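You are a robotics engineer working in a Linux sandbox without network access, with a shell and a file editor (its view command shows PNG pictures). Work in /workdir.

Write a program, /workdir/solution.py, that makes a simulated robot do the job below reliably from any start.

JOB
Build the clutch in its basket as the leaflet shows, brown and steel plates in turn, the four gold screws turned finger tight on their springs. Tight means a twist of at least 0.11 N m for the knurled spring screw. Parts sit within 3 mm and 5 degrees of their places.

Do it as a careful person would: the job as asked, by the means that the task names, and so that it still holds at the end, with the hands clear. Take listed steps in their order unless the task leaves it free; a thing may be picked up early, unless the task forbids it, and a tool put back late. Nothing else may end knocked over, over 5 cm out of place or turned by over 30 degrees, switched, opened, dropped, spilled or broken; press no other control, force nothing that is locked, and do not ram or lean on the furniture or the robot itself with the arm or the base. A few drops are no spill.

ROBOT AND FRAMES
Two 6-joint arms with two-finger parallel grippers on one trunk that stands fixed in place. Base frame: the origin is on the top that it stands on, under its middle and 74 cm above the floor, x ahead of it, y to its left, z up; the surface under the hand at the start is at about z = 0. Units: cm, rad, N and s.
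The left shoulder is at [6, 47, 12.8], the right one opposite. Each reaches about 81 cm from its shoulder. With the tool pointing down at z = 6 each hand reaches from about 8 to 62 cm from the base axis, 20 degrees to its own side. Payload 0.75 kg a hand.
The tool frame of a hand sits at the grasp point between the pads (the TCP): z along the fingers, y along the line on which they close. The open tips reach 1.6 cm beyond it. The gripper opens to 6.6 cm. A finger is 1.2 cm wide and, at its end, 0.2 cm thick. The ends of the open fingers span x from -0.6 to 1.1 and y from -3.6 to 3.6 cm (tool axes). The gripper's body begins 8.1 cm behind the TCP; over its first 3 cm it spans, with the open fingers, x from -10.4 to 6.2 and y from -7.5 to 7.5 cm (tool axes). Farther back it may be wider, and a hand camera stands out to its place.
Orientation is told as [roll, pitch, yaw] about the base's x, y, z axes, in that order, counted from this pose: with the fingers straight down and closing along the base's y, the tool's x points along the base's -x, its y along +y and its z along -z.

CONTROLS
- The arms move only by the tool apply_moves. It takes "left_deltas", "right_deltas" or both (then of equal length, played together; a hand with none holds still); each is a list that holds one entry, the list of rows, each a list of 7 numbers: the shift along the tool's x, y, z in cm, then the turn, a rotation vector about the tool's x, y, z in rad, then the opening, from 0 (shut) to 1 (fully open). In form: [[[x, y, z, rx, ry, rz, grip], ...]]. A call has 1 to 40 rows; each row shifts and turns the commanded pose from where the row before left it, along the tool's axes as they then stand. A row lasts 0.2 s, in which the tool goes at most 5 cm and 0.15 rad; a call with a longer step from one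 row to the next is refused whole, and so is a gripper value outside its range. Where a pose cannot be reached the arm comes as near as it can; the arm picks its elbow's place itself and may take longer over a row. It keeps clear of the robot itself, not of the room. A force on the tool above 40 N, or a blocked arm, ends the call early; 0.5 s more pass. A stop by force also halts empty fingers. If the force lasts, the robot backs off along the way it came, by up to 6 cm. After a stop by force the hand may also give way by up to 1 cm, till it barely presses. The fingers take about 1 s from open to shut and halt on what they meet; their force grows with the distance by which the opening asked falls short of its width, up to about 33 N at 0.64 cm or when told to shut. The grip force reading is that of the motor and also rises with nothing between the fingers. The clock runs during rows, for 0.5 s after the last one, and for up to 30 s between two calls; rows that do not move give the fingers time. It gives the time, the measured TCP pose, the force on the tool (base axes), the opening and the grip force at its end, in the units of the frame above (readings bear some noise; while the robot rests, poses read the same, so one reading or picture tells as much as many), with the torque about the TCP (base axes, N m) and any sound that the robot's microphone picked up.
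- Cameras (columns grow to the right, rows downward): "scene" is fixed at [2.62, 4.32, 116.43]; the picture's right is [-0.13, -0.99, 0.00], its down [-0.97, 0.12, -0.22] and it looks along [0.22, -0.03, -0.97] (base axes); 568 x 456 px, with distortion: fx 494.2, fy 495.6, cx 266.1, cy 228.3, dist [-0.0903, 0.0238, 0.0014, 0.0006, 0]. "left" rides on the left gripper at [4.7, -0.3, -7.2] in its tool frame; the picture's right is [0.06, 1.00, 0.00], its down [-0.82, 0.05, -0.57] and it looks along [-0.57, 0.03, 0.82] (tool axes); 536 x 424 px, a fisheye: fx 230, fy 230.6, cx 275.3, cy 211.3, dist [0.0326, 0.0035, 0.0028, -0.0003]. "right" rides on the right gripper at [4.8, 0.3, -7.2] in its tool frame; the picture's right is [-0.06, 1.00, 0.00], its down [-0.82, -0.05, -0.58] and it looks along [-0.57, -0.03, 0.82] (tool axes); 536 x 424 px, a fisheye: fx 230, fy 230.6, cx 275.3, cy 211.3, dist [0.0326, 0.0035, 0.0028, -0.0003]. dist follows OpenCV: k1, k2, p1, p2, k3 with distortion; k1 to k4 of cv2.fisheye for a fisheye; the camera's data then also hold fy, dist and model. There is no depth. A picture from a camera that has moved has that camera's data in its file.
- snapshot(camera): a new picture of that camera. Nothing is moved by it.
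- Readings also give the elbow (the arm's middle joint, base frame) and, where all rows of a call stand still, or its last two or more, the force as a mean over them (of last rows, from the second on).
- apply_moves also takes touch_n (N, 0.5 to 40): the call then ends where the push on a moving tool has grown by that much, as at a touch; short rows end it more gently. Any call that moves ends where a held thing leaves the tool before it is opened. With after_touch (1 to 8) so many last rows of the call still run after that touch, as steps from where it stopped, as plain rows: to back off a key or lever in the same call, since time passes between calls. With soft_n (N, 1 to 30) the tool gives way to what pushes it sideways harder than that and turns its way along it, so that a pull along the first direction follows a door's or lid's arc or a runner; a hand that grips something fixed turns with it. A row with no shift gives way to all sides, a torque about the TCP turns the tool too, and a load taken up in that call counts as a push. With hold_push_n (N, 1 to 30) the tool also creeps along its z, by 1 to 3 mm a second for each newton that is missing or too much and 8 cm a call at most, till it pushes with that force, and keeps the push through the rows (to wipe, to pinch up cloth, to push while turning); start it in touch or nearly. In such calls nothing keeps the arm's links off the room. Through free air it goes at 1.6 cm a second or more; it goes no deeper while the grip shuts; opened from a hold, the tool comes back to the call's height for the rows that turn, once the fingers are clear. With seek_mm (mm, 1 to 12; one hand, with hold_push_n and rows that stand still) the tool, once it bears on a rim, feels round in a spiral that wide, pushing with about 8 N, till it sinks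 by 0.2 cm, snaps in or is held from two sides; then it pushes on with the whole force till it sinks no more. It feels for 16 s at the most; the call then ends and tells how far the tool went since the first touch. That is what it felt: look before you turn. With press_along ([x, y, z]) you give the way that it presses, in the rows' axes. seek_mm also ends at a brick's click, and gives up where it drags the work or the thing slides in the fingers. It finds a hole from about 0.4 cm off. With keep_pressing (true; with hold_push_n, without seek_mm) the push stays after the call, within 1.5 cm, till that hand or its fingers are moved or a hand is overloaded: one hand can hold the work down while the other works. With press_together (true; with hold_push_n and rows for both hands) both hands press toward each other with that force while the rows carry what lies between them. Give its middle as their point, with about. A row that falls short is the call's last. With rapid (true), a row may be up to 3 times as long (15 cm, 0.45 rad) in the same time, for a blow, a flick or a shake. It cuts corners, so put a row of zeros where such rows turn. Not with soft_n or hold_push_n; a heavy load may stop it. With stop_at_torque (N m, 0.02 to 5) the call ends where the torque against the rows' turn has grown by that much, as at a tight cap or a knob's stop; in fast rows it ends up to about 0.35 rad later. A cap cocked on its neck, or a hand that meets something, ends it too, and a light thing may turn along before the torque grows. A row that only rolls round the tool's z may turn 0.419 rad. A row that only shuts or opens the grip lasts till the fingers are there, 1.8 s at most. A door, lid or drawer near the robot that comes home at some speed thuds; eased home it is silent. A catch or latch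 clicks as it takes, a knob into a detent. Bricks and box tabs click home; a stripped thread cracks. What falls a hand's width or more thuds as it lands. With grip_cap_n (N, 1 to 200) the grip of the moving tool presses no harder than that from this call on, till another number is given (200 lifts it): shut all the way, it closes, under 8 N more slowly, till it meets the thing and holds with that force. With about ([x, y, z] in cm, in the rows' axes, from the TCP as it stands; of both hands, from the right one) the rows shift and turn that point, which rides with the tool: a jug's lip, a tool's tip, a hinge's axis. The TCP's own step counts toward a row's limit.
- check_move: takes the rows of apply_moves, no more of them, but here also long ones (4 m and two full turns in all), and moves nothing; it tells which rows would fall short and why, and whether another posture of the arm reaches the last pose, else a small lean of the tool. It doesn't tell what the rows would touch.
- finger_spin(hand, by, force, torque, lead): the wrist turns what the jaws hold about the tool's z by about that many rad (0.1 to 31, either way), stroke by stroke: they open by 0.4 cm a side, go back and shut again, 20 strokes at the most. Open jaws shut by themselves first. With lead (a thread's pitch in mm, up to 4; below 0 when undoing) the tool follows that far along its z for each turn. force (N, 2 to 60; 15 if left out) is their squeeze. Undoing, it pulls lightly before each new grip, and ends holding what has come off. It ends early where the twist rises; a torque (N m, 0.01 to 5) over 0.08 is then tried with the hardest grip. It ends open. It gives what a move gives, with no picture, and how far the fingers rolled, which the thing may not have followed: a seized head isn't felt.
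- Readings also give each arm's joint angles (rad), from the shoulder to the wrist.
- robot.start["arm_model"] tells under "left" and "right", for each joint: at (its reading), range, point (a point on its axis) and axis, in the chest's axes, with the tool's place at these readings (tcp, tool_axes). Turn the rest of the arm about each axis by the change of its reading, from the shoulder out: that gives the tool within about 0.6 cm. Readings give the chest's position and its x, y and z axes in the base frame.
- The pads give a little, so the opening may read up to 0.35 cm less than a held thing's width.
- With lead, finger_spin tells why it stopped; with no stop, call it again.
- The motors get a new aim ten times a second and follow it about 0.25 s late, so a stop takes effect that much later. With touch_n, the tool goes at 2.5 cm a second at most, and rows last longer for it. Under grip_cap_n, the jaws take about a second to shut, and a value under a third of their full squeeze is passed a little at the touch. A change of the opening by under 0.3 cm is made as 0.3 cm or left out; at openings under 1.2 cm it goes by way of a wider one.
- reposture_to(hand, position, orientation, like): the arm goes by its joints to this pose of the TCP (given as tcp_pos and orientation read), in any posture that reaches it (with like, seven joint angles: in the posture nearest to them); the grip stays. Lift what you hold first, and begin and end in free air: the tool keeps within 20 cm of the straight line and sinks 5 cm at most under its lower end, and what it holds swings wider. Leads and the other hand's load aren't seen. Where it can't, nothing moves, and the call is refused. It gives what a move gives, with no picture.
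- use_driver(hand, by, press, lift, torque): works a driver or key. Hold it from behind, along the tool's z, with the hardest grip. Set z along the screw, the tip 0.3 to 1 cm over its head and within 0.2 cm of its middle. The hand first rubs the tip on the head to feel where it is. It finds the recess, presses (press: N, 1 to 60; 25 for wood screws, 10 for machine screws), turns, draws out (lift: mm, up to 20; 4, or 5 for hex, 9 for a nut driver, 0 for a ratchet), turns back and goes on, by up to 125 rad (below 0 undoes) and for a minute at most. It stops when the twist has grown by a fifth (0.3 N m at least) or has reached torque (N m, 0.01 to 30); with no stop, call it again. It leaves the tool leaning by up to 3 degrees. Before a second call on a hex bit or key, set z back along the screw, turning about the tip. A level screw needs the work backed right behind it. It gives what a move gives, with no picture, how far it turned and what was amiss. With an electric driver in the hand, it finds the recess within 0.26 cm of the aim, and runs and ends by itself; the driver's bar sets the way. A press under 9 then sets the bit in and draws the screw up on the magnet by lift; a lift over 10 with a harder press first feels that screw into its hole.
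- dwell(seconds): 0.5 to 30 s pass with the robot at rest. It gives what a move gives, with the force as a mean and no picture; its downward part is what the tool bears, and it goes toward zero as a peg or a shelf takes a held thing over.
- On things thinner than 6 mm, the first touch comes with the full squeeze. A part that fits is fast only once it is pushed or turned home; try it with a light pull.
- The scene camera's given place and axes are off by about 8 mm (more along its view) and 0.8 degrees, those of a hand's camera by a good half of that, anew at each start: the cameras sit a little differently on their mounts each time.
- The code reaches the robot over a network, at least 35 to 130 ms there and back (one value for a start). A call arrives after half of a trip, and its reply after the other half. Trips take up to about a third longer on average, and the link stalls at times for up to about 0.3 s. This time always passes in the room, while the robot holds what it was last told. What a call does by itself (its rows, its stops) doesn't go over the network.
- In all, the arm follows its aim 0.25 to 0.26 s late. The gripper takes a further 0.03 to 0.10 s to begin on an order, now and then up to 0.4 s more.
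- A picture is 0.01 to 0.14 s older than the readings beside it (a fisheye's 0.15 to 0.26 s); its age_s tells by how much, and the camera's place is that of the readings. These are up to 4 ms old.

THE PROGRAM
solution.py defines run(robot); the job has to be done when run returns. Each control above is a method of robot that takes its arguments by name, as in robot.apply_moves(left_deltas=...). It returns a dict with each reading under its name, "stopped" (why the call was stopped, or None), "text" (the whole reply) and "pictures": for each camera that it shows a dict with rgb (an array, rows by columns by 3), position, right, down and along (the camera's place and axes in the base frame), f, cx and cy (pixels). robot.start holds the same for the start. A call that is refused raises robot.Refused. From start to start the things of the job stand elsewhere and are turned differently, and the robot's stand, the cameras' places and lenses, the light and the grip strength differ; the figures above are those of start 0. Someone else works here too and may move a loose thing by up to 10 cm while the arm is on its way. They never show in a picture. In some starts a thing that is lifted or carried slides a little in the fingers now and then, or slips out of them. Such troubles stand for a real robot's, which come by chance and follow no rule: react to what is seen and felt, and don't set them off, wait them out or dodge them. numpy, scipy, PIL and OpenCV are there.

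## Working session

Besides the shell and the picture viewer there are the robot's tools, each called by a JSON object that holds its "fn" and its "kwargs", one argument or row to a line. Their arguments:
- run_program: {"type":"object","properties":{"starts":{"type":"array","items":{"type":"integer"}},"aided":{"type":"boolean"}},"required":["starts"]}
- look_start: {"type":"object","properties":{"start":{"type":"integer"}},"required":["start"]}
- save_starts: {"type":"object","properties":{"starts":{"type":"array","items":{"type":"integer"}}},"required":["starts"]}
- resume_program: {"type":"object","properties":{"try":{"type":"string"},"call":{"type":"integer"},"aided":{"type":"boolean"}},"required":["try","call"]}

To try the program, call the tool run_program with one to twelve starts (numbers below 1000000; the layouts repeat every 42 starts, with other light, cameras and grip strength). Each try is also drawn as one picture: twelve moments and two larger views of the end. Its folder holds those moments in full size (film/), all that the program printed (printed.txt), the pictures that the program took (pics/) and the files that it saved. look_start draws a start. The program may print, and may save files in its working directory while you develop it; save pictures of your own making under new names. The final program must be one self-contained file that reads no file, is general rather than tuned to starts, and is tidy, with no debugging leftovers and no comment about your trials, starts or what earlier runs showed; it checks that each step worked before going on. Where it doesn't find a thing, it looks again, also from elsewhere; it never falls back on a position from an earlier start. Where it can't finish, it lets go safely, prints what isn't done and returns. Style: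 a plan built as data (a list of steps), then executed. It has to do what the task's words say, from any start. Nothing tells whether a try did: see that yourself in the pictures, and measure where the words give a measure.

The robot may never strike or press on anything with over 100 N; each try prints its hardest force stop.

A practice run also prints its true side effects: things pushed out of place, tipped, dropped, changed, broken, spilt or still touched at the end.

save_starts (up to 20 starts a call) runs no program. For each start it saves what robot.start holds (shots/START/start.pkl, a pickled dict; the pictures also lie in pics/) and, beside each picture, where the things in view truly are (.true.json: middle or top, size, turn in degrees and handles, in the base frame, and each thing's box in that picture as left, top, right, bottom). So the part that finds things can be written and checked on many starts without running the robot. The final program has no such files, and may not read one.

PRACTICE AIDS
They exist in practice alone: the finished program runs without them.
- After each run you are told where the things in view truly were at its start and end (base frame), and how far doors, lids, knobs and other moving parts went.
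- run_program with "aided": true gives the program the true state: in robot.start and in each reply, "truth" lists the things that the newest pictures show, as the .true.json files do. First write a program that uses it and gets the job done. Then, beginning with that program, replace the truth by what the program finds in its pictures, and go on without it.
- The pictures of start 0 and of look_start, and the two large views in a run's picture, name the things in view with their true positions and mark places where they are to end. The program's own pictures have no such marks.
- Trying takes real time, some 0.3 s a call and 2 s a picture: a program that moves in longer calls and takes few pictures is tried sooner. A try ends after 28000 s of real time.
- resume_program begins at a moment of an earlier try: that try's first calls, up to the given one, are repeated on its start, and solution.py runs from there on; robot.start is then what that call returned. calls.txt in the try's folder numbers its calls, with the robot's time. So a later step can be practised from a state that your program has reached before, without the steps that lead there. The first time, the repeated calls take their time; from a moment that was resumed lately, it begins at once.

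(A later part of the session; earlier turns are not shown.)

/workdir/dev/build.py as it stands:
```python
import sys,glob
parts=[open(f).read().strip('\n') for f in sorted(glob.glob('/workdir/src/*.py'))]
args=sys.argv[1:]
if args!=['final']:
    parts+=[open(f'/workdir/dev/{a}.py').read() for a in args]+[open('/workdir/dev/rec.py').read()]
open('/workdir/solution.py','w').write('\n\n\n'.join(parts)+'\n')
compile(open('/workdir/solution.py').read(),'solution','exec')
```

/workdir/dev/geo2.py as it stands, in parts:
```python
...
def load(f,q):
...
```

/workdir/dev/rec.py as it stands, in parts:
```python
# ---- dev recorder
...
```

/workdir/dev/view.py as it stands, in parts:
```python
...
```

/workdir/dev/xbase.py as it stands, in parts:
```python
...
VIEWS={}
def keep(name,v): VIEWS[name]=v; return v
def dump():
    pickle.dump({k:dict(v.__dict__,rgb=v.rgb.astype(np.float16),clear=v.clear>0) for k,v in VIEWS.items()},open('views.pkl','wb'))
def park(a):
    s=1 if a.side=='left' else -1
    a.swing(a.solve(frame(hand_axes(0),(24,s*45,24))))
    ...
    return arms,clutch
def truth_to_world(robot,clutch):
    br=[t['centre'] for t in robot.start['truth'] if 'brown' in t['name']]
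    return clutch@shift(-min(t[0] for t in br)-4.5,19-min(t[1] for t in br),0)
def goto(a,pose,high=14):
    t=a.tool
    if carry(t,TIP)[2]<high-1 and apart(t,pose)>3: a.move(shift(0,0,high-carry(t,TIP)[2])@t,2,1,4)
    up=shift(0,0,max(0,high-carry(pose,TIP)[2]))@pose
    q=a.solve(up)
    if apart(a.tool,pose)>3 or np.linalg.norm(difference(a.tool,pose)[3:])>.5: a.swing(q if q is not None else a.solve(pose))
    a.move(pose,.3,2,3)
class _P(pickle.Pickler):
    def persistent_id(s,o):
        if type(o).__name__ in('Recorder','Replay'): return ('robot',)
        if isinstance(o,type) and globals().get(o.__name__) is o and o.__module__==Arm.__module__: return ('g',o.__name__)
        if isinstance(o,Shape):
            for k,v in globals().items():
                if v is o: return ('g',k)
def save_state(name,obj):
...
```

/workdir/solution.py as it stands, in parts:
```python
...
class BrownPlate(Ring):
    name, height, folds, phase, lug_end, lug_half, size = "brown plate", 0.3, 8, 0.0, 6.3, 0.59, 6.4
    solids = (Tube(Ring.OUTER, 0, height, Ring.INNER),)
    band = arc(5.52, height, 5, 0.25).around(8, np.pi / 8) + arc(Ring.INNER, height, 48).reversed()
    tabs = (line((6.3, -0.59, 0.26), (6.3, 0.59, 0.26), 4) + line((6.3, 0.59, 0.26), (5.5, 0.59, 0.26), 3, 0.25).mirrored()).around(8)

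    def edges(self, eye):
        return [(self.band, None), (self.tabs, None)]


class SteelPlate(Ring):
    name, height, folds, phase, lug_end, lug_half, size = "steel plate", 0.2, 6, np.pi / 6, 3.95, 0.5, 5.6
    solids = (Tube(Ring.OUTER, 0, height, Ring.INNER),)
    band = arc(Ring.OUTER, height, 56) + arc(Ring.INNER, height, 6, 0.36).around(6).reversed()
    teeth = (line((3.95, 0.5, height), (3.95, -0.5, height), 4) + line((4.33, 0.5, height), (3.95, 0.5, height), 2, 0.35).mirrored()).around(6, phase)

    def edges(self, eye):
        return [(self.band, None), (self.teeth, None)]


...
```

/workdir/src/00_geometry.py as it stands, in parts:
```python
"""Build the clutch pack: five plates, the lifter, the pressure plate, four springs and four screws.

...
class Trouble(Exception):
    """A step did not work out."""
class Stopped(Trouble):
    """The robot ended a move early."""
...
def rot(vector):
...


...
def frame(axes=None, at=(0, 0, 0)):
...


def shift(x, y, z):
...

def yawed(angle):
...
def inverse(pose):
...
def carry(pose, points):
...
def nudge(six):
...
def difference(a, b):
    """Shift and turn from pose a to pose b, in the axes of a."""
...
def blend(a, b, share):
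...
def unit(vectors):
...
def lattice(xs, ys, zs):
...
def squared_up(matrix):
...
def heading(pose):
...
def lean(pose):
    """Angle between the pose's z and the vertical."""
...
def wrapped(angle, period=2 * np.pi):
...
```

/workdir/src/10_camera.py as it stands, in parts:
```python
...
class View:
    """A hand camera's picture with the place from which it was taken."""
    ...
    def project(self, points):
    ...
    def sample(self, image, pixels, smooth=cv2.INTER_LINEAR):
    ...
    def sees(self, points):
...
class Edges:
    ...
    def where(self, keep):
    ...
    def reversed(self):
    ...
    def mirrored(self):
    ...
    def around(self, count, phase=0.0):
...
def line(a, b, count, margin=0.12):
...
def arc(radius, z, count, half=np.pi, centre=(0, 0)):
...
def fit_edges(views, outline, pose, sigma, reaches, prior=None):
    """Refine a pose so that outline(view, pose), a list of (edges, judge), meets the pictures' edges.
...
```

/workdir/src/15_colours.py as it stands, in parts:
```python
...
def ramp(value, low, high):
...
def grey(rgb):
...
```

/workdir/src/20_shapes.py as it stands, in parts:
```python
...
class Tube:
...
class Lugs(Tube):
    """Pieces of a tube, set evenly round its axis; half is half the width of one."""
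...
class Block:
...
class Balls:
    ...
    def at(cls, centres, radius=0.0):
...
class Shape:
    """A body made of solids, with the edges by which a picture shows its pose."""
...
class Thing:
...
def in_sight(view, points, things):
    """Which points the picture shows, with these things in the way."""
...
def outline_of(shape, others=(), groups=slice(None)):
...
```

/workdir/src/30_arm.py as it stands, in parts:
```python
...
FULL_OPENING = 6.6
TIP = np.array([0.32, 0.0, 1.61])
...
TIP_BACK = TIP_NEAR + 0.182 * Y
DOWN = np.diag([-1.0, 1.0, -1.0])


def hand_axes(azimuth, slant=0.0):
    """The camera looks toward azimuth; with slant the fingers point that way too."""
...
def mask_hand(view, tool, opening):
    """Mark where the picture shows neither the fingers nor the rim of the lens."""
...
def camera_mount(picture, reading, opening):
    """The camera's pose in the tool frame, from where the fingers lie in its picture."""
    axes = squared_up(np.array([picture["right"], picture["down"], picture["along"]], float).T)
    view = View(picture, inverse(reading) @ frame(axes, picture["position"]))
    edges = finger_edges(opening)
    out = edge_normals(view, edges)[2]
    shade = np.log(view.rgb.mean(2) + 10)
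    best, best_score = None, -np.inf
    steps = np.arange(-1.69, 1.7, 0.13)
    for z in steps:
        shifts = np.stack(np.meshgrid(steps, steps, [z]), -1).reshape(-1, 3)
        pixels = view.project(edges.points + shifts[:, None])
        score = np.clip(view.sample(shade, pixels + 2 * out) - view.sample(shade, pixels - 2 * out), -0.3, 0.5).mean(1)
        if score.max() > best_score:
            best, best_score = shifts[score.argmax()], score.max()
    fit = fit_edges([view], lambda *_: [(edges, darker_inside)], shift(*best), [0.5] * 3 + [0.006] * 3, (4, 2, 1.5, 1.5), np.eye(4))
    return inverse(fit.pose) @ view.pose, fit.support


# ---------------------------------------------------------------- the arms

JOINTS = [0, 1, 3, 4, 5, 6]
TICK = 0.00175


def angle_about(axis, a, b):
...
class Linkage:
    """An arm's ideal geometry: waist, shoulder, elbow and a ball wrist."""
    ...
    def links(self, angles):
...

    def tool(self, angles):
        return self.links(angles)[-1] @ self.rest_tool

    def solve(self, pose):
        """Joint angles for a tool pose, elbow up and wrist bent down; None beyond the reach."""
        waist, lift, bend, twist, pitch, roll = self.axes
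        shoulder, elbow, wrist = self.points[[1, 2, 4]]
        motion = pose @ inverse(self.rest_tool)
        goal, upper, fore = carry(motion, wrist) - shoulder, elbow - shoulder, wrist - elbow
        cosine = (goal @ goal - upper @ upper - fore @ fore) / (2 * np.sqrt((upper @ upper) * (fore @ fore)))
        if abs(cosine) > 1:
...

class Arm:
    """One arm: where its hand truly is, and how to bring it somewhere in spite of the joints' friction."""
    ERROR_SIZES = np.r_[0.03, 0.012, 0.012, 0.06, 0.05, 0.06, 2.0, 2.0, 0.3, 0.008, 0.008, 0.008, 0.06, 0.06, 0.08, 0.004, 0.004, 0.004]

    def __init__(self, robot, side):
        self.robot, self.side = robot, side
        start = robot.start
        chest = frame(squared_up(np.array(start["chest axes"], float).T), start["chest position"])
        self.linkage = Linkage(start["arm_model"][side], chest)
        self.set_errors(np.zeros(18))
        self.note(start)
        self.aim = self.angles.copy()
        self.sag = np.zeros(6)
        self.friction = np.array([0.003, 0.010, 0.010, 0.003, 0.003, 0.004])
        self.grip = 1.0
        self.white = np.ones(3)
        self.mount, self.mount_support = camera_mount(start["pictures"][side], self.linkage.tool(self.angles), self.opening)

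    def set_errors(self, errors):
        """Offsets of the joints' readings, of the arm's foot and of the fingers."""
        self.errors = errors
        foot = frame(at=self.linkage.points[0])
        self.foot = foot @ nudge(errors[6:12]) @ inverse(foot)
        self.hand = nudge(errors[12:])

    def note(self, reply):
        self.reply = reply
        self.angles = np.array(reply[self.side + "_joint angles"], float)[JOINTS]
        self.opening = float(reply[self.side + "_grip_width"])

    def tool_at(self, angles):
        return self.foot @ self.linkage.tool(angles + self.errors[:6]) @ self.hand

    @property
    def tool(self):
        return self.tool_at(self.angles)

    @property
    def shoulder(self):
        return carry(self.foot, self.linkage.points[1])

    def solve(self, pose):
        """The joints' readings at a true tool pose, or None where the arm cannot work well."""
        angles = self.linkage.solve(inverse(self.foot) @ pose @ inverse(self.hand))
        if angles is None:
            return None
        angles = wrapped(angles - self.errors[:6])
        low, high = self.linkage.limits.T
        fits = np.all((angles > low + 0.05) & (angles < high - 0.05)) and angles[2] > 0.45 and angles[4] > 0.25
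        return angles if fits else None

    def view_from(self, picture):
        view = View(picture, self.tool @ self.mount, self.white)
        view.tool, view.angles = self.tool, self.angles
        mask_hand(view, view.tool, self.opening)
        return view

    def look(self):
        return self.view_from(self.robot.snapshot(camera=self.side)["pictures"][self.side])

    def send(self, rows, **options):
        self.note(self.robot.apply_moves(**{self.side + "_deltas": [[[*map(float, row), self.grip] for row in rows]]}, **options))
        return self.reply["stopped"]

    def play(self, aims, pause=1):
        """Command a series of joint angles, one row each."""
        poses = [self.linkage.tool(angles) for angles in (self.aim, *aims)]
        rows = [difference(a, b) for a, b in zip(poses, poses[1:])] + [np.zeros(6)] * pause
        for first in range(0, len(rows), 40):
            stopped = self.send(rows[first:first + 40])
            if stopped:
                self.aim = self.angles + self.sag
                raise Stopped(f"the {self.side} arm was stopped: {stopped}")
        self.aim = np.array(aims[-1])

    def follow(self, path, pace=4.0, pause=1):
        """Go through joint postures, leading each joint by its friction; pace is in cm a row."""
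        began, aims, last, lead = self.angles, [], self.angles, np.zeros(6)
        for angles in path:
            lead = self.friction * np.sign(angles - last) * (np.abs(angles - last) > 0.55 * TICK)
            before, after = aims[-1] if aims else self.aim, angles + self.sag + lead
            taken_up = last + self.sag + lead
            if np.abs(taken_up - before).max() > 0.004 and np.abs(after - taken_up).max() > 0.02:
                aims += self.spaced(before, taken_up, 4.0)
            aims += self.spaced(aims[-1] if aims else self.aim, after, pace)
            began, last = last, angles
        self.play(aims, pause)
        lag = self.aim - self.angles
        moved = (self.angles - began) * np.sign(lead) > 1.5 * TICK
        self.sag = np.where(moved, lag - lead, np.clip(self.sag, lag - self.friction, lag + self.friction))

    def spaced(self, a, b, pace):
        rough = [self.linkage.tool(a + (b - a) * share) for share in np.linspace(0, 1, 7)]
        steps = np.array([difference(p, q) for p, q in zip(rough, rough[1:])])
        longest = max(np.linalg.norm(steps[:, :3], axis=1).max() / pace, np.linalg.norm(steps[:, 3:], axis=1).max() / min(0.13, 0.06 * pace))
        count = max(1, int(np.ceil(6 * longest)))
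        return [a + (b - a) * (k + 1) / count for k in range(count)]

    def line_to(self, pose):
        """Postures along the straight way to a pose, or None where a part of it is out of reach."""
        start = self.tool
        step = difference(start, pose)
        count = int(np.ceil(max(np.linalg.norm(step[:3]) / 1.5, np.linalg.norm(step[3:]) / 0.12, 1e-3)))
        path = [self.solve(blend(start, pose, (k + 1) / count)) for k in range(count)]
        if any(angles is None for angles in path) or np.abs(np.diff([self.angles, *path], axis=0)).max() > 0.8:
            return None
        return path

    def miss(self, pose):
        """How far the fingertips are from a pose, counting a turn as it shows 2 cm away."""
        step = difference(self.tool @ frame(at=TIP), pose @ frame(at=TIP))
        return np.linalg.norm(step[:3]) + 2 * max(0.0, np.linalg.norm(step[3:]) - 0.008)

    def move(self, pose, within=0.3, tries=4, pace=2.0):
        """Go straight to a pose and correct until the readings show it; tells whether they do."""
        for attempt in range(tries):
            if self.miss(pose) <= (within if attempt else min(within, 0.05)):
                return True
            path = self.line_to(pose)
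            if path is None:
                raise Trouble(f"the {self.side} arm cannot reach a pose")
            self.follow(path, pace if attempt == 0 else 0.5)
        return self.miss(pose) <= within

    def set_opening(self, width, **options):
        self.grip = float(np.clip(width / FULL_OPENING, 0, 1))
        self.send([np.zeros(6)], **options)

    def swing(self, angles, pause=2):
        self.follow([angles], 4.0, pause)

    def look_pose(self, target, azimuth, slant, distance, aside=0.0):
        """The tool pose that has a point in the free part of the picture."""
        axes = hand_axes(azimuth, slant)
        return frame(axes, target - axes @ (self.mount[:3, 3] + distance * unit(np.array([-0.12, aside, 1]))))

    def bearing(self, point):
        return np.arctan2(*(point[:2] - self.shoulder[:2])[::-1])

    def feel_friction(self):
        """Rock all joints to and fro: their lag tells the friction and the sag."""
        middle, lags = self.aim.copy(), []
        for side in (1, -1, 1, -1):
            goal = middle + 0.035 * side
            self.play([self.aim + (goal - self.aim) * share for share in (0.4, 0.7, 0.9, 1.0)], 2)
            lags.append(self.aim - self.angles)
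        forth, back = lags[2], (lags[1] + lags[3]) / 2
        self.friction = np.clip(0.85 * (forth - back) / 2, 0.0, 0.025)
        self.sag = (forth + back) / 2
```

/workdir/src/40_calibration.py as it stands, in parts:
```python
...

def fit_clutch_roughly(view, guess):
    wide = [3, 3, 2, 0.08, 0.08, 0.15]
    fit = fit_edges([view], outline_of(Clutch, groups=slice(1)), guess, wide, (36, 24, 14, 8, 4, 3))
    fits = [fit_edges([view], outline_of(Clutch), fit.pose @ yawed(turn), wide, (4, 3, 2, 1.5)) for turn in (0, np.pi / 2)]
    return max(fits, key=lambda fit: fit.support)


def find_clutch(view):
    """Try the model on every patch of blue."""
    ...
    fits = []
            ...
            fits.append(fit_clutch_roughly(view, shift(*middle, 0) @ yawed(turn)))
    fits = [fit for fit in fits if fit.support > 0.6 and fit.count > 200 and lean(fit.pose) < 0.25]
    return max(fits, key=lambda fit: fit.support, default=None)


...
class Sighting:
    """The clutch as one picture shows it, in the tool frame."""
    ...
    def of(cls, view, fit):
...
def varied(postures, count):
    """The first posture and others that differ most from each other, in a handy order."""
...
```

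```bash
cd /workdir; python - <<'E'
s=open('src/30_arm.py').read()
i=s.index("# ---------------------------------------------------------------- the arms")
hand,arms=s[:i],s[i:]
hand=hand.replace('''DOWN = np.diag([-1.0, 1.0, -1.0])
''','''PAD = TIP - 0.35 * Z
DOWN = np.diag([-1.0, 1.0, -1.0])
FINGER_SECTIONS = np.array([  # z, least x, most x, inner y, outer y
    (-8.1, -2.8, 2.8, 0.0, 2.4), (-6.0, -2.8, 2.8, 0.7, 2.4), (-4.5, -2.5, 2.5, 0.6, 2.3),
    (-1.07, -1.15, 1.4, 0.27, 1.35), (1.61, -0.17, 0.81, 0.0, 0.2)])
HAND_BODY = (Balls.at(lattice((-1.3, 1.3), np.linspace(-6.4, 6.4, 6), (-9.2, -10.9)), 1.7)
             + Balls.at(lattice((-9.2, -6.6, -4.0), (-1.4, 1.4), (-11.3, -13.4)), 1.9)
             + Balls.at([(5.0, 0, -8.2), (4.6, 0, -10.5)], 2.0) + Balls.at([(0, 0, -14), (0, 0, -17), (0, 0, -20)], 4.5))


def finger_points(heights, across):
    sections = np.transpose([np.interp(heights, FINGER_SECTIONS[:, 0], column) for column in FINGER_SECTIONS.T])
    return np.vstack([lattice(np.linspace(far, near, across), (inner, outer), [z]).reshape(-1, 3) for z, far, near, inner, outer in sections])


FINE_FINGER = finger_points((1.61, 1.25, 0.85, 0.4, -0.1, -0.6, -1.07, -1.8, -2.6, -3.5, -4.5, -5.5, -6.5, -7.5), 4)
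ROUGH_FINGER = finger_points((1.61, 0.3, -1.07, -2.8, -4.5, -6.5), 2)


def fingers(opening, points=FINE_FINGER):
    one = points + opening / 2 * Y
    return Balls.at(np.vstack([one, one * [1, -1, 1]]))
''')
open('src/21_hand.py','w').write(hand.rstrip()+'\n')

arms=arms.replace('''JOINTS = [0, 1, 3, 4, 5, 6]
TICK = 0.00175
''','''JOINTS = [0, 1, 3, 4, 5, 6]
LEVERS = np.array([50, 50, 45, 20, 22, 11])
SMOOTH_JOINTS = [1, 3, 4, 5]
''')
arms=arms.replace('''    def tool(self, angles):
        return self.links(angles)[-1] @ self.rest_tool
''','''    def tool(self, angles):
        return self.links(angles)[-1] @ self.rest_tool

    def forearm(self, angles):
        return carry(self.links(angles)[2], np.linspace(self.points[2], self.points[4], 6))

    def stretch(self, angles):
        """The wrist's level distance from the shoulder."""
        return np.hypot(*(self.forearm(angles)[-1] - self.points[1])[:2])
''')
arms=arms[:arms.index("class Arm:")]+'''class Arm:
    """One arm: where its hand truly is, and how to bring it somewhere in spite of the joints' friction."""
    ERROR_SIZES = np.r_[0.03, 0.012, 0.012, 0.06, 0.05, 0.06, 2.0, 2.0, 0.3, 0.008, 0.008, 0.008, 0.06, 0.06, 0.08, 0.004, 0.004, 0.004]

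    def __init__(self, robot, side):
        self.robot, self.side = robot, side
        start = robot.start
        chest = frame(squared_up(np.array(start["chest axes"], float).T), start["chest position"])
        self.linkage = Linkage(start["arm_model"][side], chest)
        self.set_errors(np.zeros(18))
        self.note(start)
        self.aim = self.angles.copy()
        self.sag = np.zeros(6)
        self.friction = np.array([0.003, 0.010, 0.010, 0.003, 0.003, 0.004])
        self.felt_at = self.linkage.stretch(self.angles)
        self.grip = 1.0
        self.white = np.ones(3)
        self.load = self.held = None
        self.mount = camera_mount(start["pictures"][side], self.linkage.tool(self.angles), self.opening)

    def set_errors(self, errors):
        """Offsets of the joints' readings, of the arm's foot and of the fingers."""
        self.errors = errors
        foot = frame(at=self.linkage.points[0])
        self.foot = foot @ nudge(errors[6:12]) @ inverse(foot)
        self.hand = nudge(errors[12:])

    def reading(self, name):
        return np.array(self.reply[f"{self.side}_{name}"], float)

    def note(self, reply):
        """Take in a reply; the tool's pose tells the joint angles more finely than their own readings."""
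        self.reply = reply
        coarse = self.reading("joint angles")[JOINTS]
        fine = self.linkage.solve(frame(Rotation.from_euler("xyz", self.reading("orientation")).as_matrix() @ DOWN, self.reading("tcp_pos")))
        self.angles = fine if fine is not None and np.abs(fine - coarse).max() < 0.03 else coarse
        self.opening = float(self.reading("grip_width"))

    def tool_at(self, angles):
        return self.foot @ self.linkage.tool(angles + self.errors[:6]) @ self.hand

    @property
    def tool(self):
        return self.tool_at(self.angles)

    @property
    def shoulder(self):
        return carry(self.foot, self.linkage.points[1])

    def bearing(self, point):
        return np.arctan2(*(point[:2] - self.shoulder[:2])[::-1])

    def range_to(self, point):
        return np.hypot(*(point[:2] - self.shoulder[:2]))

    def hull(self, angles):
        """Forearm, hand and load as balls."""
        hand = fingers(max(self.opening, self.grip * FULL_OPENING), ROUGH_FINGER) + HAND_BODY
        if self.load:
            hand += self.load.shape.hull.moved(self.held)
        return hand.moved(self.tool_at(angles)) + Balls.at(self.linkage.forearm(angles), 4.5).moved(self.foot)

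    def solve(self, pose):
        """The joints' readings at a true tool pose, or None where the arm cannot work well."""
        angles = self.linkage.solve(inverse(self.foot) @ pose @ inverse(self.hand))
        if angles is None:
            return None
        angles = wrapped(angles - self.errors[:6])
        low, high = self.linkage.limits.T
        fits = np.all((angles > low + 0.06) & (angles < high - 0.06)) and angles[2] > 0.4 and angles[4] > 0.25
        return angles if fits else None

    def strain(self, pose):
        """How awkward a tool pose is for the arm; infinite where it is out of reach."""
        angles = self.solve(pose)
        if angles is None:
            return np.inf
        _, lift, bend, twist, pitch, roll = angles
        near_ends = [0.9 - bend, bend - 2.4, 0.7 - pitch, pitch - 1.95, abs(roll) - 2.6, abs(twist) - 2.5, -1.4 - lift]
        return 12 * np.sum(np.maximum(near_ends, 0) ** 2) + 0.25 * twist ** 2 + 0.04 * roll ** 2

    def view_from(self, picture):
        view = View(picture, self.tool @ self.mount, self.white)
        view.tool, view.angles = self.tool, self.angles
        mask_hand(view, view.tool, self.opening)
        return view

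    def look(self):
        return self.view_from(self.robot.snapshot(camera=self.side)["pictures"][self.side])

    def look_pose(self, target, azimuth, slant, distance, aside=0.0):
        """The tool pose that has a point in the free part of the picture."""
        axes = hand_axes(azimuth, slant)
        return frame(axes, target - axes @ (self.mount[:3, 3] + distance * unit(np.array([-0.12, aside, 1]))))

    def send(self, rows, **options):
        self.note(self.robot.apply_moves(**{self.side + "_deltas": [[[*map(float, row), self.grip] for row in rows]]}, **options))
        return self.reply["stopped"]

    def play(self, aims, pause=2):
        """Command a series of joint angles, one row each."""
        poses = [self.linkage.tool(angles) for angles in (self.aim, *aims)]
        rows = [difference(a, b) for a, b in zip(poses, poses[1:])] + [np.zeros(6)] * pause
        for first in range(0, len(rows), 40):
            stopped = self.send(rows[first:first + 40])
            if stopped:
                self.aim = self.angles.copy()
                raise Stopped(f"the {self.side} arm was stopped: {stopped}")
        self.aim = np.array(aims[-1])

    def follow(self, path, pace=4.0):
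        """Go through joint postures, leading each joint by its friction; pace is in cm a row."""
        friction = self.friction * [1, (self.linkage.stretch(path[-1]) + 3) / (self.felt_at + 3), 1, 1, 1, 1]
        first, began, aims, last, lead = self.angles, self.angles, [], self.angles, np.zeros(6)
        for angles in path:
            lead = friction * np.sign(angles - last) * (np.abs(angles - last) > 0.0006)
            before, after = aims[-1] if aims else self.aim, angles + self.sag + lead
            taken_up = last + self.sag + lead
            if np.abs(taken_up - before).max() > 0.004 and np.abs(after - taken_up).max() > 0.02:
                aims += self.spaced(before, taken_up, 4.0)
            aims += self.spaced(aims[-1] if aims else self.aim, after, pace)
            began, last = last, angles
        self.play(aims)
        lag = self.aim - self.angles
        moved = (self.angles - began) * np.sign(lead) > 0.002
        gain = np.where(np.abs(last - first) > 0.08, 1.0, 0.5)
        self.sag = np.where(moved, self.sag + gain * (lag - lead - self.sag), np.clip(self.sag, lag - friction, lag + friction))
        if np.abs(self.sag).max() > 0.09:
            self.aim, self.sag = self.angles.copy(), np.zeros(6)
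            raise Stopped(f"the {self.side} arm fell short of its aim")

    def spaced(self, a, b, pace):
        rough = [self.linkage.tool(a + (b - a) * share) for share in np.linspace(0, 1, 7)]
        steps = np.array([difference(p, q) for p, q in zip(rough, rough[1:])])
        longest = max(np.linalg.norm(steps[:, :3], axis=1).max() / pace, np.linalg.norm(steps[:, 3:], axis=1).max() / min(0.13, 0.06 * pace))
        count = max(1, int(np.ceil(6 * longest)))
        return [a + (b - a) * (k + 1) / count for k in range(count)]

    def line_to(self, pose):
        """Postures along the straight way to a pose, or None where a part of it is out of reach."""
        start = self.tool
        step = difference(start, pose)
        count = int(np.ceil(max(np.linalg.norm(step[:3]) / 1.5, np.linalg.norm(step[3:]) / 0.12, 1e-3)))
        path = [self.solve(blend(start, pose, (k + 1) / count)) for k in range(count)]
        if any(angles is None for angles in path) or np.abs(np.diff([self.angles, *path], axis=0)).max() > 0.8:
            return None
        return path

    def creep_to(self, pose, point):
        """A short way by shoulder and wrist alone, which is truer; None where it would tilt the tool too much."""
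        def misses(angles):
            tool = self.tool_at(angles)
            return np.r_[carry(tool, point) - carry(pose, point), 5 * difference(pose, tool)[5]]

        angles = self.angles.copy()
        for _ in range(3):
            miss = misses(angles)
            slopes = np.stack([(misses(angles + step) - miss) / 1e-5 for step in 1e-5 * np.eye(6)[SMOOTH_JOINTS]], 1)
            angles[SMOOTH_JOINTS] -= np.linalg.solve(slopes.T @ slopes + np.eye(4), slopes.T @ miss)
        tilt = np.linalg.norm(difference(pose, self.tool_at(angles))[3:])
        return [angles] if tilt < 0.028 and np.linalg.norm(misses(angles)) < 0.02 else None

    def miss(self, pose, point):
        """How far a point of the tool is from its place in a pose; height counts half."""
        off = (carry(self.tool, point) - carry(pose, point)) * [1, 1, 0.5]
        return np.linalg.norm(off) + 5 * max(0.0, np.linalg.norm(difference(pose, self.tool)[3:]) - 0.032)

    def move(self, pose, within=0.3, tries=3, pace=2.0, point=TIP):
        """Go straight to a pose and correct until the readings show it; tells whether they do."""
        for attempt in range(tries):
            miss = self.miss(pose, point)
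            if miss <= within:
                return True
            path = (miss < 1.0 and self.creep_to(pose, point)) or self.line_to(pose)
            if path is None:
                raise Trouble(f"the {self.side} arm cannot reach a pose")
            self.follow(path, pace if attempt == 0 else 0.5)
        return self.miss(pose, point) <= within

    def set_opening(self, width, **options):
        self.grip = float(np.clip(width / FULL_OPENING, 0, 1))
        self.send([np.zeros(6)], **options)

    def feel_friction(self):
        """Rock all joints to and fro: their lag tells the friction and the sag."""
        middle, lags = self.aim.copy(), []
        for side in (1, -1, 1, -1):
            goal = middle + 0.035 * side
            self.play([self.aim + (goal - self.aim) * share for share in (0.4, 0.7, 0.9, 1.0)])
            lags.append(self.aim - self.angles)
        forth, back = lags[2], (lags[1] + lags[3]) / 2
        self.friction = np.clip(0.85 * (forth - back) / 2, 0.0, 0.025)
        self.sag, self.felt_at = (forth + back) / 2, self.linkage.stretch(self.angles)
'''
open('src/30_arm.py','w').write(arms)
s=open('src/21_hand.py').read()
s=s.replace("    return inverse(fit.pose) @ view.pose, fit.support","    return inverse(fit.pose) @ view.pose")
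s=s.replace("shifts = np.stack(np.meshgrid(steps, steps, [z]), -1).reshape(-1, 3)","shifts = lattice(steps, steps, [z]).reshape(-1, 3)")
open('src/21_hand.py','w').write(s)
E
cat > src/22_parts.py <<'E'
# ---------------------------------------------------------------- the parts (z is up as they are built in)

POSTS = 1.905 * np.array([[1, 1], [-1, 1], [-1, -1], [1, -1]])


@dataclass(eq=False)
class Grip:
    """A way to hold a part: the tool's pose in the part's frame."""
    pose: np.ndarray
    width: float
    cost: float
    upper: bool = True
    on_table: bool = False


def both_ways(*slants):
    return (0.0, *slants, *np.negative(slants))


class Part(Shape):
    """A loose part. Its first solid has its main colour; stances are the leans at which it stays put."""
    stances = (0.0,)
    squeeze = 200

    def __init__(self):
        super().__init__()
        self.symmetries = [yawed(2 * np.pi * k / (self.folds or 24)) for k in range(self.folds or 24)]
        self.hull = Balls.at(np.vstack([arc(solid.radius, z, 8 + 2 * int(solid.radius)).points
                                        for solid in self.solids for z in (solid.low, solid.high)]))
        self.grips = list(self.list_grips())

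    def lowest(self, pose):
        """The height of its lowest point."""
        return pose[2, 3] + min(z * pose[2, 2] - solid.radius * np.sin(lean(pose)) for solid in self.solids for z in (solid.low, solid.high))


class Plate(Part):
    grain, margin = 0.33, 0.7
    axes = np.array([Z] + [rot(turn * Z) @ rot(tilt * X) @ Z for tilt, count in ((0.11, 6), (0.22, 12), (0.36, 14))
                           for turn in np.arange(count) * 2 * np.pi / count])


class Ring(Plate):
    """It is pinched across its band, at one of its holds: angle, inner and outer radius, cost."""
    INNER, OUTER = 4.33, 5.5

    def list_grips(self):
        for angle, inner, outer, cost in self.holds:
            for side in (-np.pi / 2, np.pi / 2):
                def pinch(slant, tips):
                    return yawed(angle) @ frame(hand_axes(side, slant), ((inner + outer) / 2, 0, tips)) @ frame(at=-TIP)

                for slant in (*both_ways(0.15, 0.3), 0.45, 0.6):
                    yield Grip(pinch(slant, -0.15), outer - inner, cost + 2 * abs(slant))
                for slant in both_ways(0.1):
                    yield Grip(pinch(slant, 0.5 * abs(slant)), outer - inner, cost + 4 + 20 * abs(slant), on_table=True)


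class BrownPlate(Ring):
    name, folds, core, colours = "brown plate", 8, 0.15 * Z, (brown, grey)
    solids = Tube(Ring.OUTER, 0, 0.3, Ring.INNER), Lugs(6.3, 0.04, 0.26, 5.5, folds=8, half=0.59)
    holds = (0, Ring.INNER, 6.3, 0), (np.pi / 8, Ring.INNER, Ring.OUTER, 1)
    band = arc(5.52, 0.3, 5, 0.25).around(8, np.pi / 8) + arc(Ring.INNER, 0.3, 48).reversed()
    tabs = (line((6.3, -0.59, 0.26), (6.3, 0.59, 0.26), 4) + line((6.3, 0.59, 0.26), (5.5, 0.59, 0.26), 3, 0.25).mirrored()).around(8)

    def edges(self, eye):
        return [(self.band, None), (self.tabs, None)]


class SteelPlate(Ring):
    name, folds, core, colours = "steel plate", 6, 0.1 * Z, (grey, grey)
    solids = Tube(Ring.OUTER, 0, 0.2, Ring.INNER), Lugs(4.4, 0, 0.2, 3.95, folds=6, phase=np.pi / 6, half=0.5)
    holds = (*((angle, Ring.INNER, Ring.OUTER, abs(angle)) for angle in both_ways(np.pi / 12)), (np.pi / 6, 3.95, Ring.OUTER, 1))
    band = arc(Ring.OUTER, 0.2, 56) + arc(Ring.INNER, 0.2, 6, 0.36).around(6).reversed()
    teeth = (line((3.95, 0.5, 0.2), (3.95, -0.5, 0.2), 4) + line((4.33, 0.5, 0.2), (3.95, 0.5, 0.2), 2, 0.35).mirrored()).around(6, np.pi / 6)

    def edges(self, eye):
        return [(self.band, None), (self.teeth, None)]


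class PressurePlate(Plate):
    name, folds, core, colours = "pressure plate", 4, 0.6 * Z, (grey, grey)
    solids = disc, boss = Tube(5.5, 0, 0.8), Tube(1.29, 0.8, 2.6)
    holes = arc(0.61, 0.8, 14, centre=POSTS[0]).around(4) + arc(0.67, 2.6, 14)

    def edges(self, eye):
        return [(self.disc.edges(eye, 48), None), (self.boss.edges(eye, 20), None), (self.holes, darker_inside)]

    def list_grips(self):
        for azimuth in np.arange(6) * np.pi / 12:
            for slant in (*both_ways(0.12, 0.3), 0.45, 0.6, 0.75):
                yield Grip(frame(hand_axes(azimuth, slant), 1.8 * Z) @ frame(at=-PAD), 2 * self.boss.radius, 1.5 * abs(slant - 0.1))


class SmallPart(Part):
    """It is round and has two holds, an upper and a lower one: the solid and the height of the pads."""
    folds, grain, margin = 0, 0.17, 0.35
    axes = np.array([rot(turn * Z) @ rot(tilt * X) @ Z for tilt in np.linspace(0, np.pi, 11)
                     for turn in np.linspace(0, 2 * np.pi, max(1, round(18 * np.sin(tilt))), endpoint=False)])

    def list_grips(self):
        for (solid, height), way in zip(self.holds, (1, -1)):
            wider = [other for other in self.solids if other.radius > solid.radius]
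            for slant in both_ways(0.12, 0.3, 0.45, 0.6, 0.75, 0.9, 1.1, 1.33, 1.57):
                for z in np.arange(height, solid.high + 0.2 if way > 0 else solid.low - 0.2, 0.05 * way):
                    pose = frame(hand_axes(0, slant + np.pi * (way < 0)), z * Z) @ frame(at=-PAD)
                    if all(other.distance(fingers(2 * solid.radius).moved(pose).centres).min() > 0.2 for other in wider):
                        yield Grip(pose, 2 * solid.radius, abs(slant - 0.1) + 3 * abs(z - height), way > 0)
                        break


class Lifter(SmallPart):
    name, core, colours, stances = "lifter", 1.9 * Z, (grey, grey, grey), (0.0, 1.88)
    solids = pin, flange, stem = Tube(0.58, 1.65, 3.3), Tube(1.1, 1.43, 1.65), Tube(0.37, 0, 1.43)
    holds = (pin, 2.75), (stem, 0.7)

    def edges(self, eye):
        return [(self.stem.edges(eye, 12) + self.flange.edges(eye, 32) + self.pin.edges(eye, 20), None)]


class Spring(SmallPart):
    name, core, colours, stances, squeeze = "spring", 1.2 * Z, (green,), (0.0, np.pi / 2), 15
    solids = coil, = Tube(0.88, 0.05, 2.33, 0.66),
    holds = (coil, 1.75), (coil, 0.45)
    axes = SmallPart.axes[SmallPart.axes[:, 2] > -0.01]

    def __init__(self):
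        super().__init__()
        self.symmetries += [turn @ frame(DOWN, 2 * self.core) for turn in self.symmetries]

    def edges(self, eye):
        return [(self.coil.edges(eye, 28), None)]


class Screw(SmallPart):
    name, core, colours, stances = "screw", 0.6 * Z, (gold, gold, grey), (np.pi, 1.69)
    solids = head, flange, shank = Tube(0.81, 0.15, 1.35), Tube(0.95, 0, 0.15), Tube(0.29, -1.1, 0)
    holds = (head, 0.75), (shank, -0.6)

    def edges(self, eye):
        return [(self.head.edges(eye, 28) + self.flange.edges(eye, 28), None), (self.shank.edges(eye, 16), None)]


BROWN, STEEL, PRESSURE_PLATE, LIFTER, SPRING, SCREW = BrownPlate(), SteelPlate(), PressurePlate(), Lifter(), Spring(), Screw()
E
python - <<'E'
s=open('/workdir/src/40_calibration.py').read()
old=s[s.index("def fit_clutch_roughly"):s.index("def find_clutch")]
s=s.replace(old,'''def fit_clutch_roughly(view, guess):
    wide = [3, 3, 2, 0.08, 0.08, 0.15]
    on_base = fit_edges([view], outline_of(CLUTCH, groups=slice(1)), guess, wide, (36, 24, 14, 8, 4, 3)).pose
    fits = [fit_edges([view], outline_of(CLUTCH), pose, wide, (6, 4, 3, 2, 1.5)) for pose in (guess, on_base)]
    return max(fits, key=lambda fit: fit.support)


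''')
s=s.replace('''    fits = [fit for fit in fits if fit.support > 0.6 and fit.count > 200 and lean(fit.pose) < 0.25]
    return max(fits, key=lambda fit: fit.support, default=None)
''','''    return [fit for fit in fits if fit.support > 0.6 and fit.count > 200 and lean(fit.pose) < 0.25]


def white_balance(views, clutch):
    """The gains that make the clutch's bare metal grey."""
    points = carry(clutch.pose, CLUTCH.bare_metal)
    colours = np.vstack([view.sample(view.rgb, view.project(points[in_sight(view, points, [clutch])])) for view in views])
    colours = colours[(colours.max(1) < 240) & (colours.min(1) > 40)]
    return np.median(colours[:, 1:2] / colours, 0)
''')
open('/workdir/src/40_calibration.py','w').write(s)
E
cat > src/50_world.py <<'E'
# ---------------------------------------------------------------- what is on the table, and ways between it

class World:
    def __init__(self, arms):
        self.clutch = None
        self.fixtures = [Thing(MAST, np.eye(4))] + [Thing(ARM_FOOT, shift(*arm.shoulder[:2], 0)) for arm in arms]
        self.unseen, self.built, self.loose = [], [], []

    @property
    def standing(self):
        return ([self.clutch] if self.clutch else []) + self.fixtures + self.built

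    @property
    def things(self):
        return self.standing + self.loose

    def keep_out(self, height, behind):
        """Until the table has been looked over, count it as covered to a height, and as high as the leaflet from some x on."""
        covered = Shape(Block((0, 0, 0), (100, 100, height)), Block((behind + 50, 0, 0), (50, 100, LEAFLET.TOP)))
        self.unseen = [Thing(covered, np.eye(4))]

    def gaps(self, balls, skip=None, extra=()):
        """The balls' distances from the table (first row) and from each thing that is near."""
        rows = [balls.centres[:, 2] - balls.radii]
        for thing in (*self.things, *self.unseen, *extra):
            near = np.linalg.norm(balls.centres - thing.pose[:3, 3], axis=1) - balls.radii < thing.shape.size + 4
            if thing is not skip and near.any():
                rows.append(np.full(len(near), 4.0))
                rows[-1][near] = thing.distance(balls.centres[near]) - balls.radii[near]
        return np.array(rows)


class Rig:
    """Both arms, moving through the room without touching anything."""
    CRUISE = 13.0

    def __init__(self, robot):
        self.robot = robot
        self.arms = [Arm(robot, side) for side in ("right", "left")]
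        self.world = World(self.arms)

    def other(self, arm):
        return self.arms[arm is self.arms[0]]

    def other_body(self, arm):
        other = self.other(arm)
        return Thing(Shape(other.hull(other.angles)), np.eye(4))

    def room_at(self, arm, postures):
        hulls = [arm.hull(angles) for angles in postures]
        balls = Balls(np.vstack([hull.centres for hull in hulls]), np.concatenate([hull.radii for hull in hulls]))
        return self.world.gaps(balls, extra=[self.other_body(arm)]).min(0).reshape(len(hulls), -1).min(1)

    @staticmethod
    def raised(arm, pose, by):
        """A pose higher up, drawn in toward the shoulder as far as the arm needs it."""
        inward = -rot(arm.bearing(pose[:3, 3]) * Z) @ X
        poses = (frame(at=by * Z + back * inward) @ pose for back in np.arange(0, 16, 0.5))
        return next((pose for pose in poses if arm.solve(pose) is not None), None)

    def ways(self, arm, goal):
        """Ways to a posture, the plainest first."""
        def above(angles):
            pose = self.raised(arm, arm.tool_at(angles), max(2.0, self.CRUISE - np.min(arm.hull(angles).centres[:, 2])))
            return [] if pose is None else [arm.solve(pose)]

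        def drawn_in(angles, height):
            bearing = arm.bearing(arm.tool_at(angles)[:3, 3])
            home = arm.solve(frame(hand_axes(bearing), arm.shoulder * [1, 1, 0] + rot(bearing * Z) @ [27, 0, height]))
            return [] if home is None else [np.r_[home[:5], angles[5]]]

        leave, arrive = above(arm.angles), above(goal)
        yield from ([goal], leave + [goal], arrive + [goal], leave + arrive + [goal])
        for height in (24, 16, 30):
            for first, last in (([], []), (leave, []), ([], arrive), (leave, arrive)):
                yield first + drawn_in(arm.angles, height) + drawn_in(goal, height) + last + [goal]

    def travel(self, arm, pose):
        goal = arm.solve(pose)
        if goal is None:
            raise Trouble(f"the {arm.side} arm cannot reach a pose")
        best, best_lack = None, 1.5
        for way in self.ways(arm, goal):
            stops = [arm.angles, *way]
            postures = np.vstack([np.linspace(a, b, 2 + int(np.linalg.norm((b - a) * LEVERS) / 2)) for a, b in zip(stops, stops[1:])])
            gone = np.r_[0, np.cumsum(np.linalg.norm(np.diff(postures, axis=0) * LEVERS, axis=1))]
            room = self.room_at(arm, postures)
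            wanted = np.minimum(2.8, np.minimum(room[0] + 0.15 * gone, room[-1] + 0.15 * (gone[-1] - gone)) - 0.2)
            lack = np.max(wanted - room)
            if lack < best_lack and room.min() > min(0.3, room[0] - 0.1):
                best, best_lack = way, lack
            if best_lack <= 0:
                break
        if best is None:
            raise Trouble(f"the {arm.side} arm finds no free way")
        arm.follow(best, 3.0 if arm.load else 4.0)

    def park(self, arm):
        outward = np.sign(arm.shoulder[1]) * 0.1
        pose = frame(hand_axes(outward), arm.shoulder * [1, 1, 0] + rot(outward * Z) @ [20, 0, 24])
        if arm.miss(pose, TIP) > 4:
            self.travel(arm, pose)

    def rise(self, arm, by):
        """Lift the hand straight up, as far as that goes, and on inward."""
        start = arm.tool
        straight = [height for height in np.arange(by, 0.4, -0.5) if arm.solve(shift(0, 0, height) @ start) is not None]
        if straight:
            arm.move(shift(0, 0, straight[0]) @ start, 0.2, 1, 1.2)
        slanting = self.raised(arm, start, by)
        if (not straight or straight[0] < by - 0.1) and slanting is not None:
            arm.move(slanting, 0.2, 1, 1.2)
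E
cat > src/55_lookout.py <<'E'
# ---------------------------------------------------------------- looking about

class Lookout(Rig):
    """Finds out where the arms truly are and what lies where."""

    def use(self, arm):
        self.park(self.other(arm))

    def free_postures(self, arm, poses, room):
        postures = [arm.solve(pose) for pose in poses if arm.strain(pose) < 2.5]
        return [angles for angles, gap in zip(postures, self.room_at(arm, postures)) if gap > room] if postures else []

    def look_from(self, arm, angles):
        self.travel(arm, arm.tool_at(angles))
        return arm.look()

    def first_views(self):
        yield [arm.view_from(self.robot.start["pictures"][arm.side]) for arm in self.arms]
        for arm in self.arms:
            self.use(arm)
            for place in lattice((32, 24), np.sign(arm.shoulder[1]) * np.array([0, -10, 12]), [0]).reshape(-1, 3):
                poses = [arm.look_pose(place, arm.bearing(place), slant, 34) for slant in (0.3, 0.5, 0.7)]
                yield [self.look_from(arm, angles) for angles in self.free_postures(arm, poses, 2)[:1]]

    def find_the_clutch(self):
        self.world.keep_out(11, 48)
        for views in self.first_views():
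            fits = [fit for view in views for fit in find_clutch(view)]
            if fits:
                pose = max(fits, key=lambda fit: fit.support).pose
                self.world.clutch = Thing(CLUTCH, shift(*pose[:2, 3], 0) @ yawed(heading(pose)))
                self.world.keep_out(8, pose[0, 3] + 20)
                return
        raise Trouble("the clutch basket is nowhere to be seen")

    def calibrate(self, arm, clutch_known):
        """Look at the clutch from all sides, and learn the arm's errors from where it appears."""
        clutch = self.world.clutch
        middle = carry(clutch.pose, 3 * Z)
        poses = [arm.look_pose(middle, arm.bearing(middle) + turn, slant, distance, aside) for slant in (0.2, 0.45, 0, 0.75, -0.3)
                 for turn in both_ways(0.8, 1.6, 2.5) for distance in (28, 24) for aside in both_ways(0.3)]
        postures = self.free_postures(arm, poses, 4.5)
        views, sightings = [], []
        for angles in varied(postures, 8) + varied(postures[1::2], 8):
            view = self.look_from(arm, angles)
            fit = fit_clutch_roughly(view, clutch.pose)
            if fit.support > 0.68 and fit.count > 200 and abs(difference(clutch.pose, fit.pose)[5]) < 0.4:
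                views.append(view)
                sightings.append(Sighting.of(view, fit))
                clutch.pose, misfit = calibrate(arm, sightings, clutch.pose, clutch_known)
                if len(sightings) >= 8 and misfit < 1.5:
                    break
        else:
            if len(sightings) < 5 or misfit > 3:
                raise Trouble(f"the {arm.side} camera does not show the clutch well enough")
        for view in views:
            view.pose = arm.tool_at(view.angles) @ arm.mount
        arm.white = white_balance(views, clutch)
        if not clutch_known:
            clutch.pose = max((clutch.pose, clutch.pose @ yawed(np.pi / 2)),
                              key=lambda pose: fit_edges(views, outline_of(CLUTCH), pose, [0.1] * 3 + [0.005] * 3, (2, 1.5)).support)

    def survey(self, arm):
        """Pictures that show the arm's part of the table, each place from several sides."""
        cells = lattice(np.arange(1, 72, 3), np.arange(-63, 64, 3), [1]).reshape(-1, 3)
        own, foreign = (np.hypot(*(cells - each.shoulder)[:, :2].T) for each in (arm, self.other(arm)))
        cells = cells[(own > 11) & (own < 70) & (own < foreign + 8) & (self.world.gaps(Balls.at(cells))[1:3].min(0) > -9)]
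        inward = -np.sign(arm.shoulder[1])
        poses = [frame(hand_axes(inward * bearing + turn, slant), arm.shoulder * [1, 1, 0] + rot(inward * bearing * Z) @ [reach, 0, height])
                 for bearing in np.arange(-0.7, 1.5, 0.3) for reach, height in ((18, 22), (28, 22), (38, 22), (47, 19), (42, 32))
                 for turn in both_ways(0.9, 1.8) for slant in (0.15, 0.5)]
        postures = self.free_postures(arm, poses, 3)
        eye, worth = arm.look(), []
        for angles in postures:
            eye.pose = arm.tool_at(angles) @ arm.mount
            distance = np.linalg.norm(cells - eye.eye, axis=1)
            worth.append(eye.sees(cells) * ramp(distance, 52, 32) * ramp(eye.eye[2] / distance, 0.45, 0.7))
        lack, chosen = np.full(len(cells), 2.6), []
        while len(chosen) < 11:
            gains = np.minimum(worth, lack) @ lack
            gains[chosen] = 0
            if gains.max() < 0.04 * len(cells):
                break
            chosen.append(int(gains.argmax()))
            lack = np.maximum(lack - worth[chosen[-1]], 0)
        return [self.look_from(arm, angles) for angles in varied([postures[k] for k in chosen], len(chosen))]
E
cat > dev/xs.py <<'E'
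def run(robot):
    L=Lookout(robot);out={}
    for a in L.arms: a.feel_friction()
    L.find_the_clutch();print('clutch',L.world.clutch.pose[:2,3])
    arms=sorted(L.arms,key=lambda a:a.range_to(L.world.clutch.pose[:3,3]))
    for k,a in enumerate(arms):
        L.use(a);n=len(REC.log);L.calibrate(a,k>0);m=len(REC.log)
        print(a.side,'cal pics',sum(l[0]=='snapshot' for l in REC.log[n:]),'errors',np.degrees(a.errors[:6]),a.errors[6:9],'white',a.white)
        for j,v in enumerate(L.survey(a)): keep(f'{a.side}{j}',v)
    print('clutch',L.world.clutch.pose[:2,3],np.degrees(heading(L.world.clutch.pose)),'views',len(VIEWS))
    dump();save_state('end.pkl',L)
E
python - <<'E'
s=open('/workdir/dev/xbase.py').read()
a=s.index("def park(a)");b=s.index("def truth_to_world");c=s.index("def goto");d=s.index("class _P")
s=s[:a]+s[b:c]+s[d:]
s=s.replace("if type(o).__name__ in('Recorder','Replay')","if type(o).__name__ in('Recorder','Replay','Fake')")
open('/workdir/dev/xbase.py','w').write(s)
E
cd dev; python - <<'E'
import time;t=time.time()
from lib import *
print(time.time()-t)
for p in (BROWN,STEEL,PRESSURE_PLATE,LIFTER,SPRING,SCREW): print(p.name,len(p.grips),len(p.axes),p.size,len(p.hull.centres))
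for p in (LIFTER,SCREW):
  print([(round(float(np.arccos(-g.pose[2,2])),2),round(float(carry(g.pose,PAD)[2]),2)) for g in p.grips])
E
```

```text
Traceback (most recent call last):
  File "<stdin>", line 2, in <module>
  File "/workdir/dev/lib.py", line 4, in <module>
    for _f in sorted(glob.glob('/workdir/src/*.py')): exec(compile(open(_f).read(),_f,'exec'),globals())
                                                      ~~~~^^^^^^^^^^^^^^^^^^^^^^^^^^^^^^^^^^^^^^^^^^^^^^
  File "/workdir/src/25_clutch.py", line 54, in <module>
    class Rack(Shape):
  File "/workdir/src/25_clutch.py", line 57, in Rack
    holes = joined([arc(0.35, bar.high, 6, centre=(0, 4.534 * k)) for k in range(-2, 3)])
                              ^^^
NameError: name 'bar' is not defined
```

```bash
cd /workdir; sed -i 's/arc(0.35, bar.high, 6/arc(0.35, 2.2, 6/' src/25_clutch.py; cd dev; python - <<'E'
import time;t=time.time()
from lib import *
print(time.time()-t)
for p in (BROWN,STEEL,PRESSURE_PLATE,LIFTER,SPRING,SCREW): print(p.name,len(p.grips),len(p.axes),p.size,len(p.hull.centres))
for p in (LIFTER,SCREW):
  print([(round(float(np.arccos(-g.pose[2,2])),2),round(float(carry(g.pose,PAD)[2]),2)) for g in p.grips])
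E
cd ..; python dev/build.py xbase xs
```

```text
0.37015461921691895
brown plate 40 33 6.305362796857925 76
steel plate 80 33 5.503635162326805 68
pressure plate 48 33 5.5578772926361015 56
lifter 38 118 3.3505820389896437 52
spring 38 68 2.4906424873915567 16
screw 38 118 1.5743570116082313 48
[(0.0, 2.75), (0.12, 2.75), (0.3, 2.75), (0.45, 2.75), (0.6, 2.75), (0.75, 2.75), (0.9, 2.75), (1.1, 2.75), (1.33, 2.75), (1.57, 2.75), (0.12, 2.75), (0.3, 2.75), (0.45, 2.75), (0.6, 2.75), (0.75, 2.75), (0.9, 2.75), (1.1, 2.75), (1.33, 2.75), (1.57, 2.8), (3.14, 0.7), (3.02, 0.7), (2.84, 0.7), (2.69, 0.7), (2.54, 0.65), (2.39, 0.6), (2.24, 0.6), (2.04, 0.6), (1.81, 0.65), (1.57, 0.45), (3.02, 0.7), (2.84, 0.7), (2.69, 0.7), (2.54, 0.65), (2.39, 0.6), (2.24, 0.6), (2.04, 0.6), (1.81, 0.5), (1.57, 0.25)]
[(0.0, 0.75), (0.12, 0.8), (0.3, 0.85), (0.45, 0.9), (0.6, 0.95), (0.75, 0.95), (0.9, 1.0), (1.1, 0.95), (1.33, 0.95), (1.57, 1.05), (0.12, 0.8), (0.3, 0.85), (0.45, 0.9), (0.6, 0.95), (0.75, 0.95), (0.9, 1.0), (1.1, 0.95), (1.33, 1.0), (1.57, 1.15), (3.14, -0.6), (3.02, -0.65), (2.84, -0.7), (2.69, -0.75), (2.54, -0.8), (2.39, -0.8), (2.24, -0.85), (2.04, -0.8), (1.81, -0.8), (1.57, -1.0), (3.02, -0.65), (2.84, -0.7), (2.69, -0.75), (2.54, -0.8), (2.39, -0.8), (2.24, -0.85), (2.04, -0.8), (1.81, -0.85), (1.57, -1.15)]
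```

{"fn": "run_program", "kwargs": {
  "starts": [37],
  "aided": true
}}

```text
start 37: the program ran to its end; ended at 155 s after 89 calls; force stops 0; side effects: none; picture: runs/018_start37/film.png
truly, at the start (base frame, cm): brown friction plate middle [23.5, 14.0, 1.5], turned -90.0 degrees; steel clutch plate middle [23.2, -24.9, 1.4], turned -92.0 degrees; brown friction plate middle [23.5, 30.0, 1.5], turned -90.0 degrees; steel clutch plate middle [23.5, -40.0, 1.4], turned -90.0 degrees; brown friction plate middle [39.5, 14.0, 1.5], turned -90.0 degrees; clutch lifter middle [37.3, -20.1, 1.7], turned -4.0 degrees; pressure plate middle [49.4, 29.0, 1.3], turned -30.0 degrees; green clutch spring middle [41.3, -4.8, 1.2], turned -120.0 degrees; green clutch spring middle [13.9, -8.2, 1.2], turned -141.0 degrees; green clutch spring middle [55.8, -39.6, 1.2], turned -64.0 degrees; green clutch spring middle [40.4, -12.5, 1.2], turned -34.0 degrees; knurled spring screw middle [33.0, 4.9, 1.2], turned -159.0 degrees; knurled spring screw middle [34.0, -45.6, 1.2], turned -8.0 degrees; knurled spring screw middle [32.3, -16.8, 1.2], turned 37.0 degrees; knurled spring screw middle [15.8, -26.0, 0.9], turned -174.0 degrees
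truly, at the end (base frame, cm): brown friction plate middle [23.5, 14.0, 1.5], turned -90.0 degrees; steel clutch plate middle [23.2, -24.9, 1.4], turned -92.0 degrees; brown friction plate middle [23.5, 30.0, 1.5], turned -90.0 degrees; steel clutch plate middle [23.5, -40.0, 1.4], turned -90.0 degrees; brown friction plate middle [39.5, 14.0, 1.5], turned -90.0 degrees; clutch lifter middle [37.3, -20.1, 1.7], turned -4.0 degrees; pressure plate middle [49.4, 29.0, 1.3], turned -30.0 degrees; green clutch spring middle [41.3, -4.8, 1.2], turned -120.0 degrees; green clutch spring middle [13.9, -8.2, 1.2], turned -141.0 degrees; green clutch spring middle [55.8, -39.6, 1.2], turned -64.0 degrees; green clutch spring middle [40.4, -12.5, 1.2], turned -34.0 degrees; knurled spring screw middle [33.0, 4.9, 1.2], turned -159.0 degrees; knurled spring screw middle [34.0, -45.6, 1.2], turned -8.0 degrees; knurled spring screw middle [32.3, -16.8, 1.2], turned 37.0 degrees; knurled spring screw middle [15.8, -26.0, 0.9], turned -174.0 degrees
clutch [32.5  -9.11]
right cal pics 8 errors [ 0.    0.2   0.07  2.08  0.65 -0.85] [ 0.   -0.    0.08] white [0.98 1.   1.05]
left cal pics 8 errors [-1.54 -0.03 -0.36  2.58 -0.82 -0.71] [-2.01  0.31  0.17] white [0.97 1.   1.05]
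clutch [27.14 -4.63] 0.8020205392681615 views 22
calls 89 pics 40 cpu 6
```

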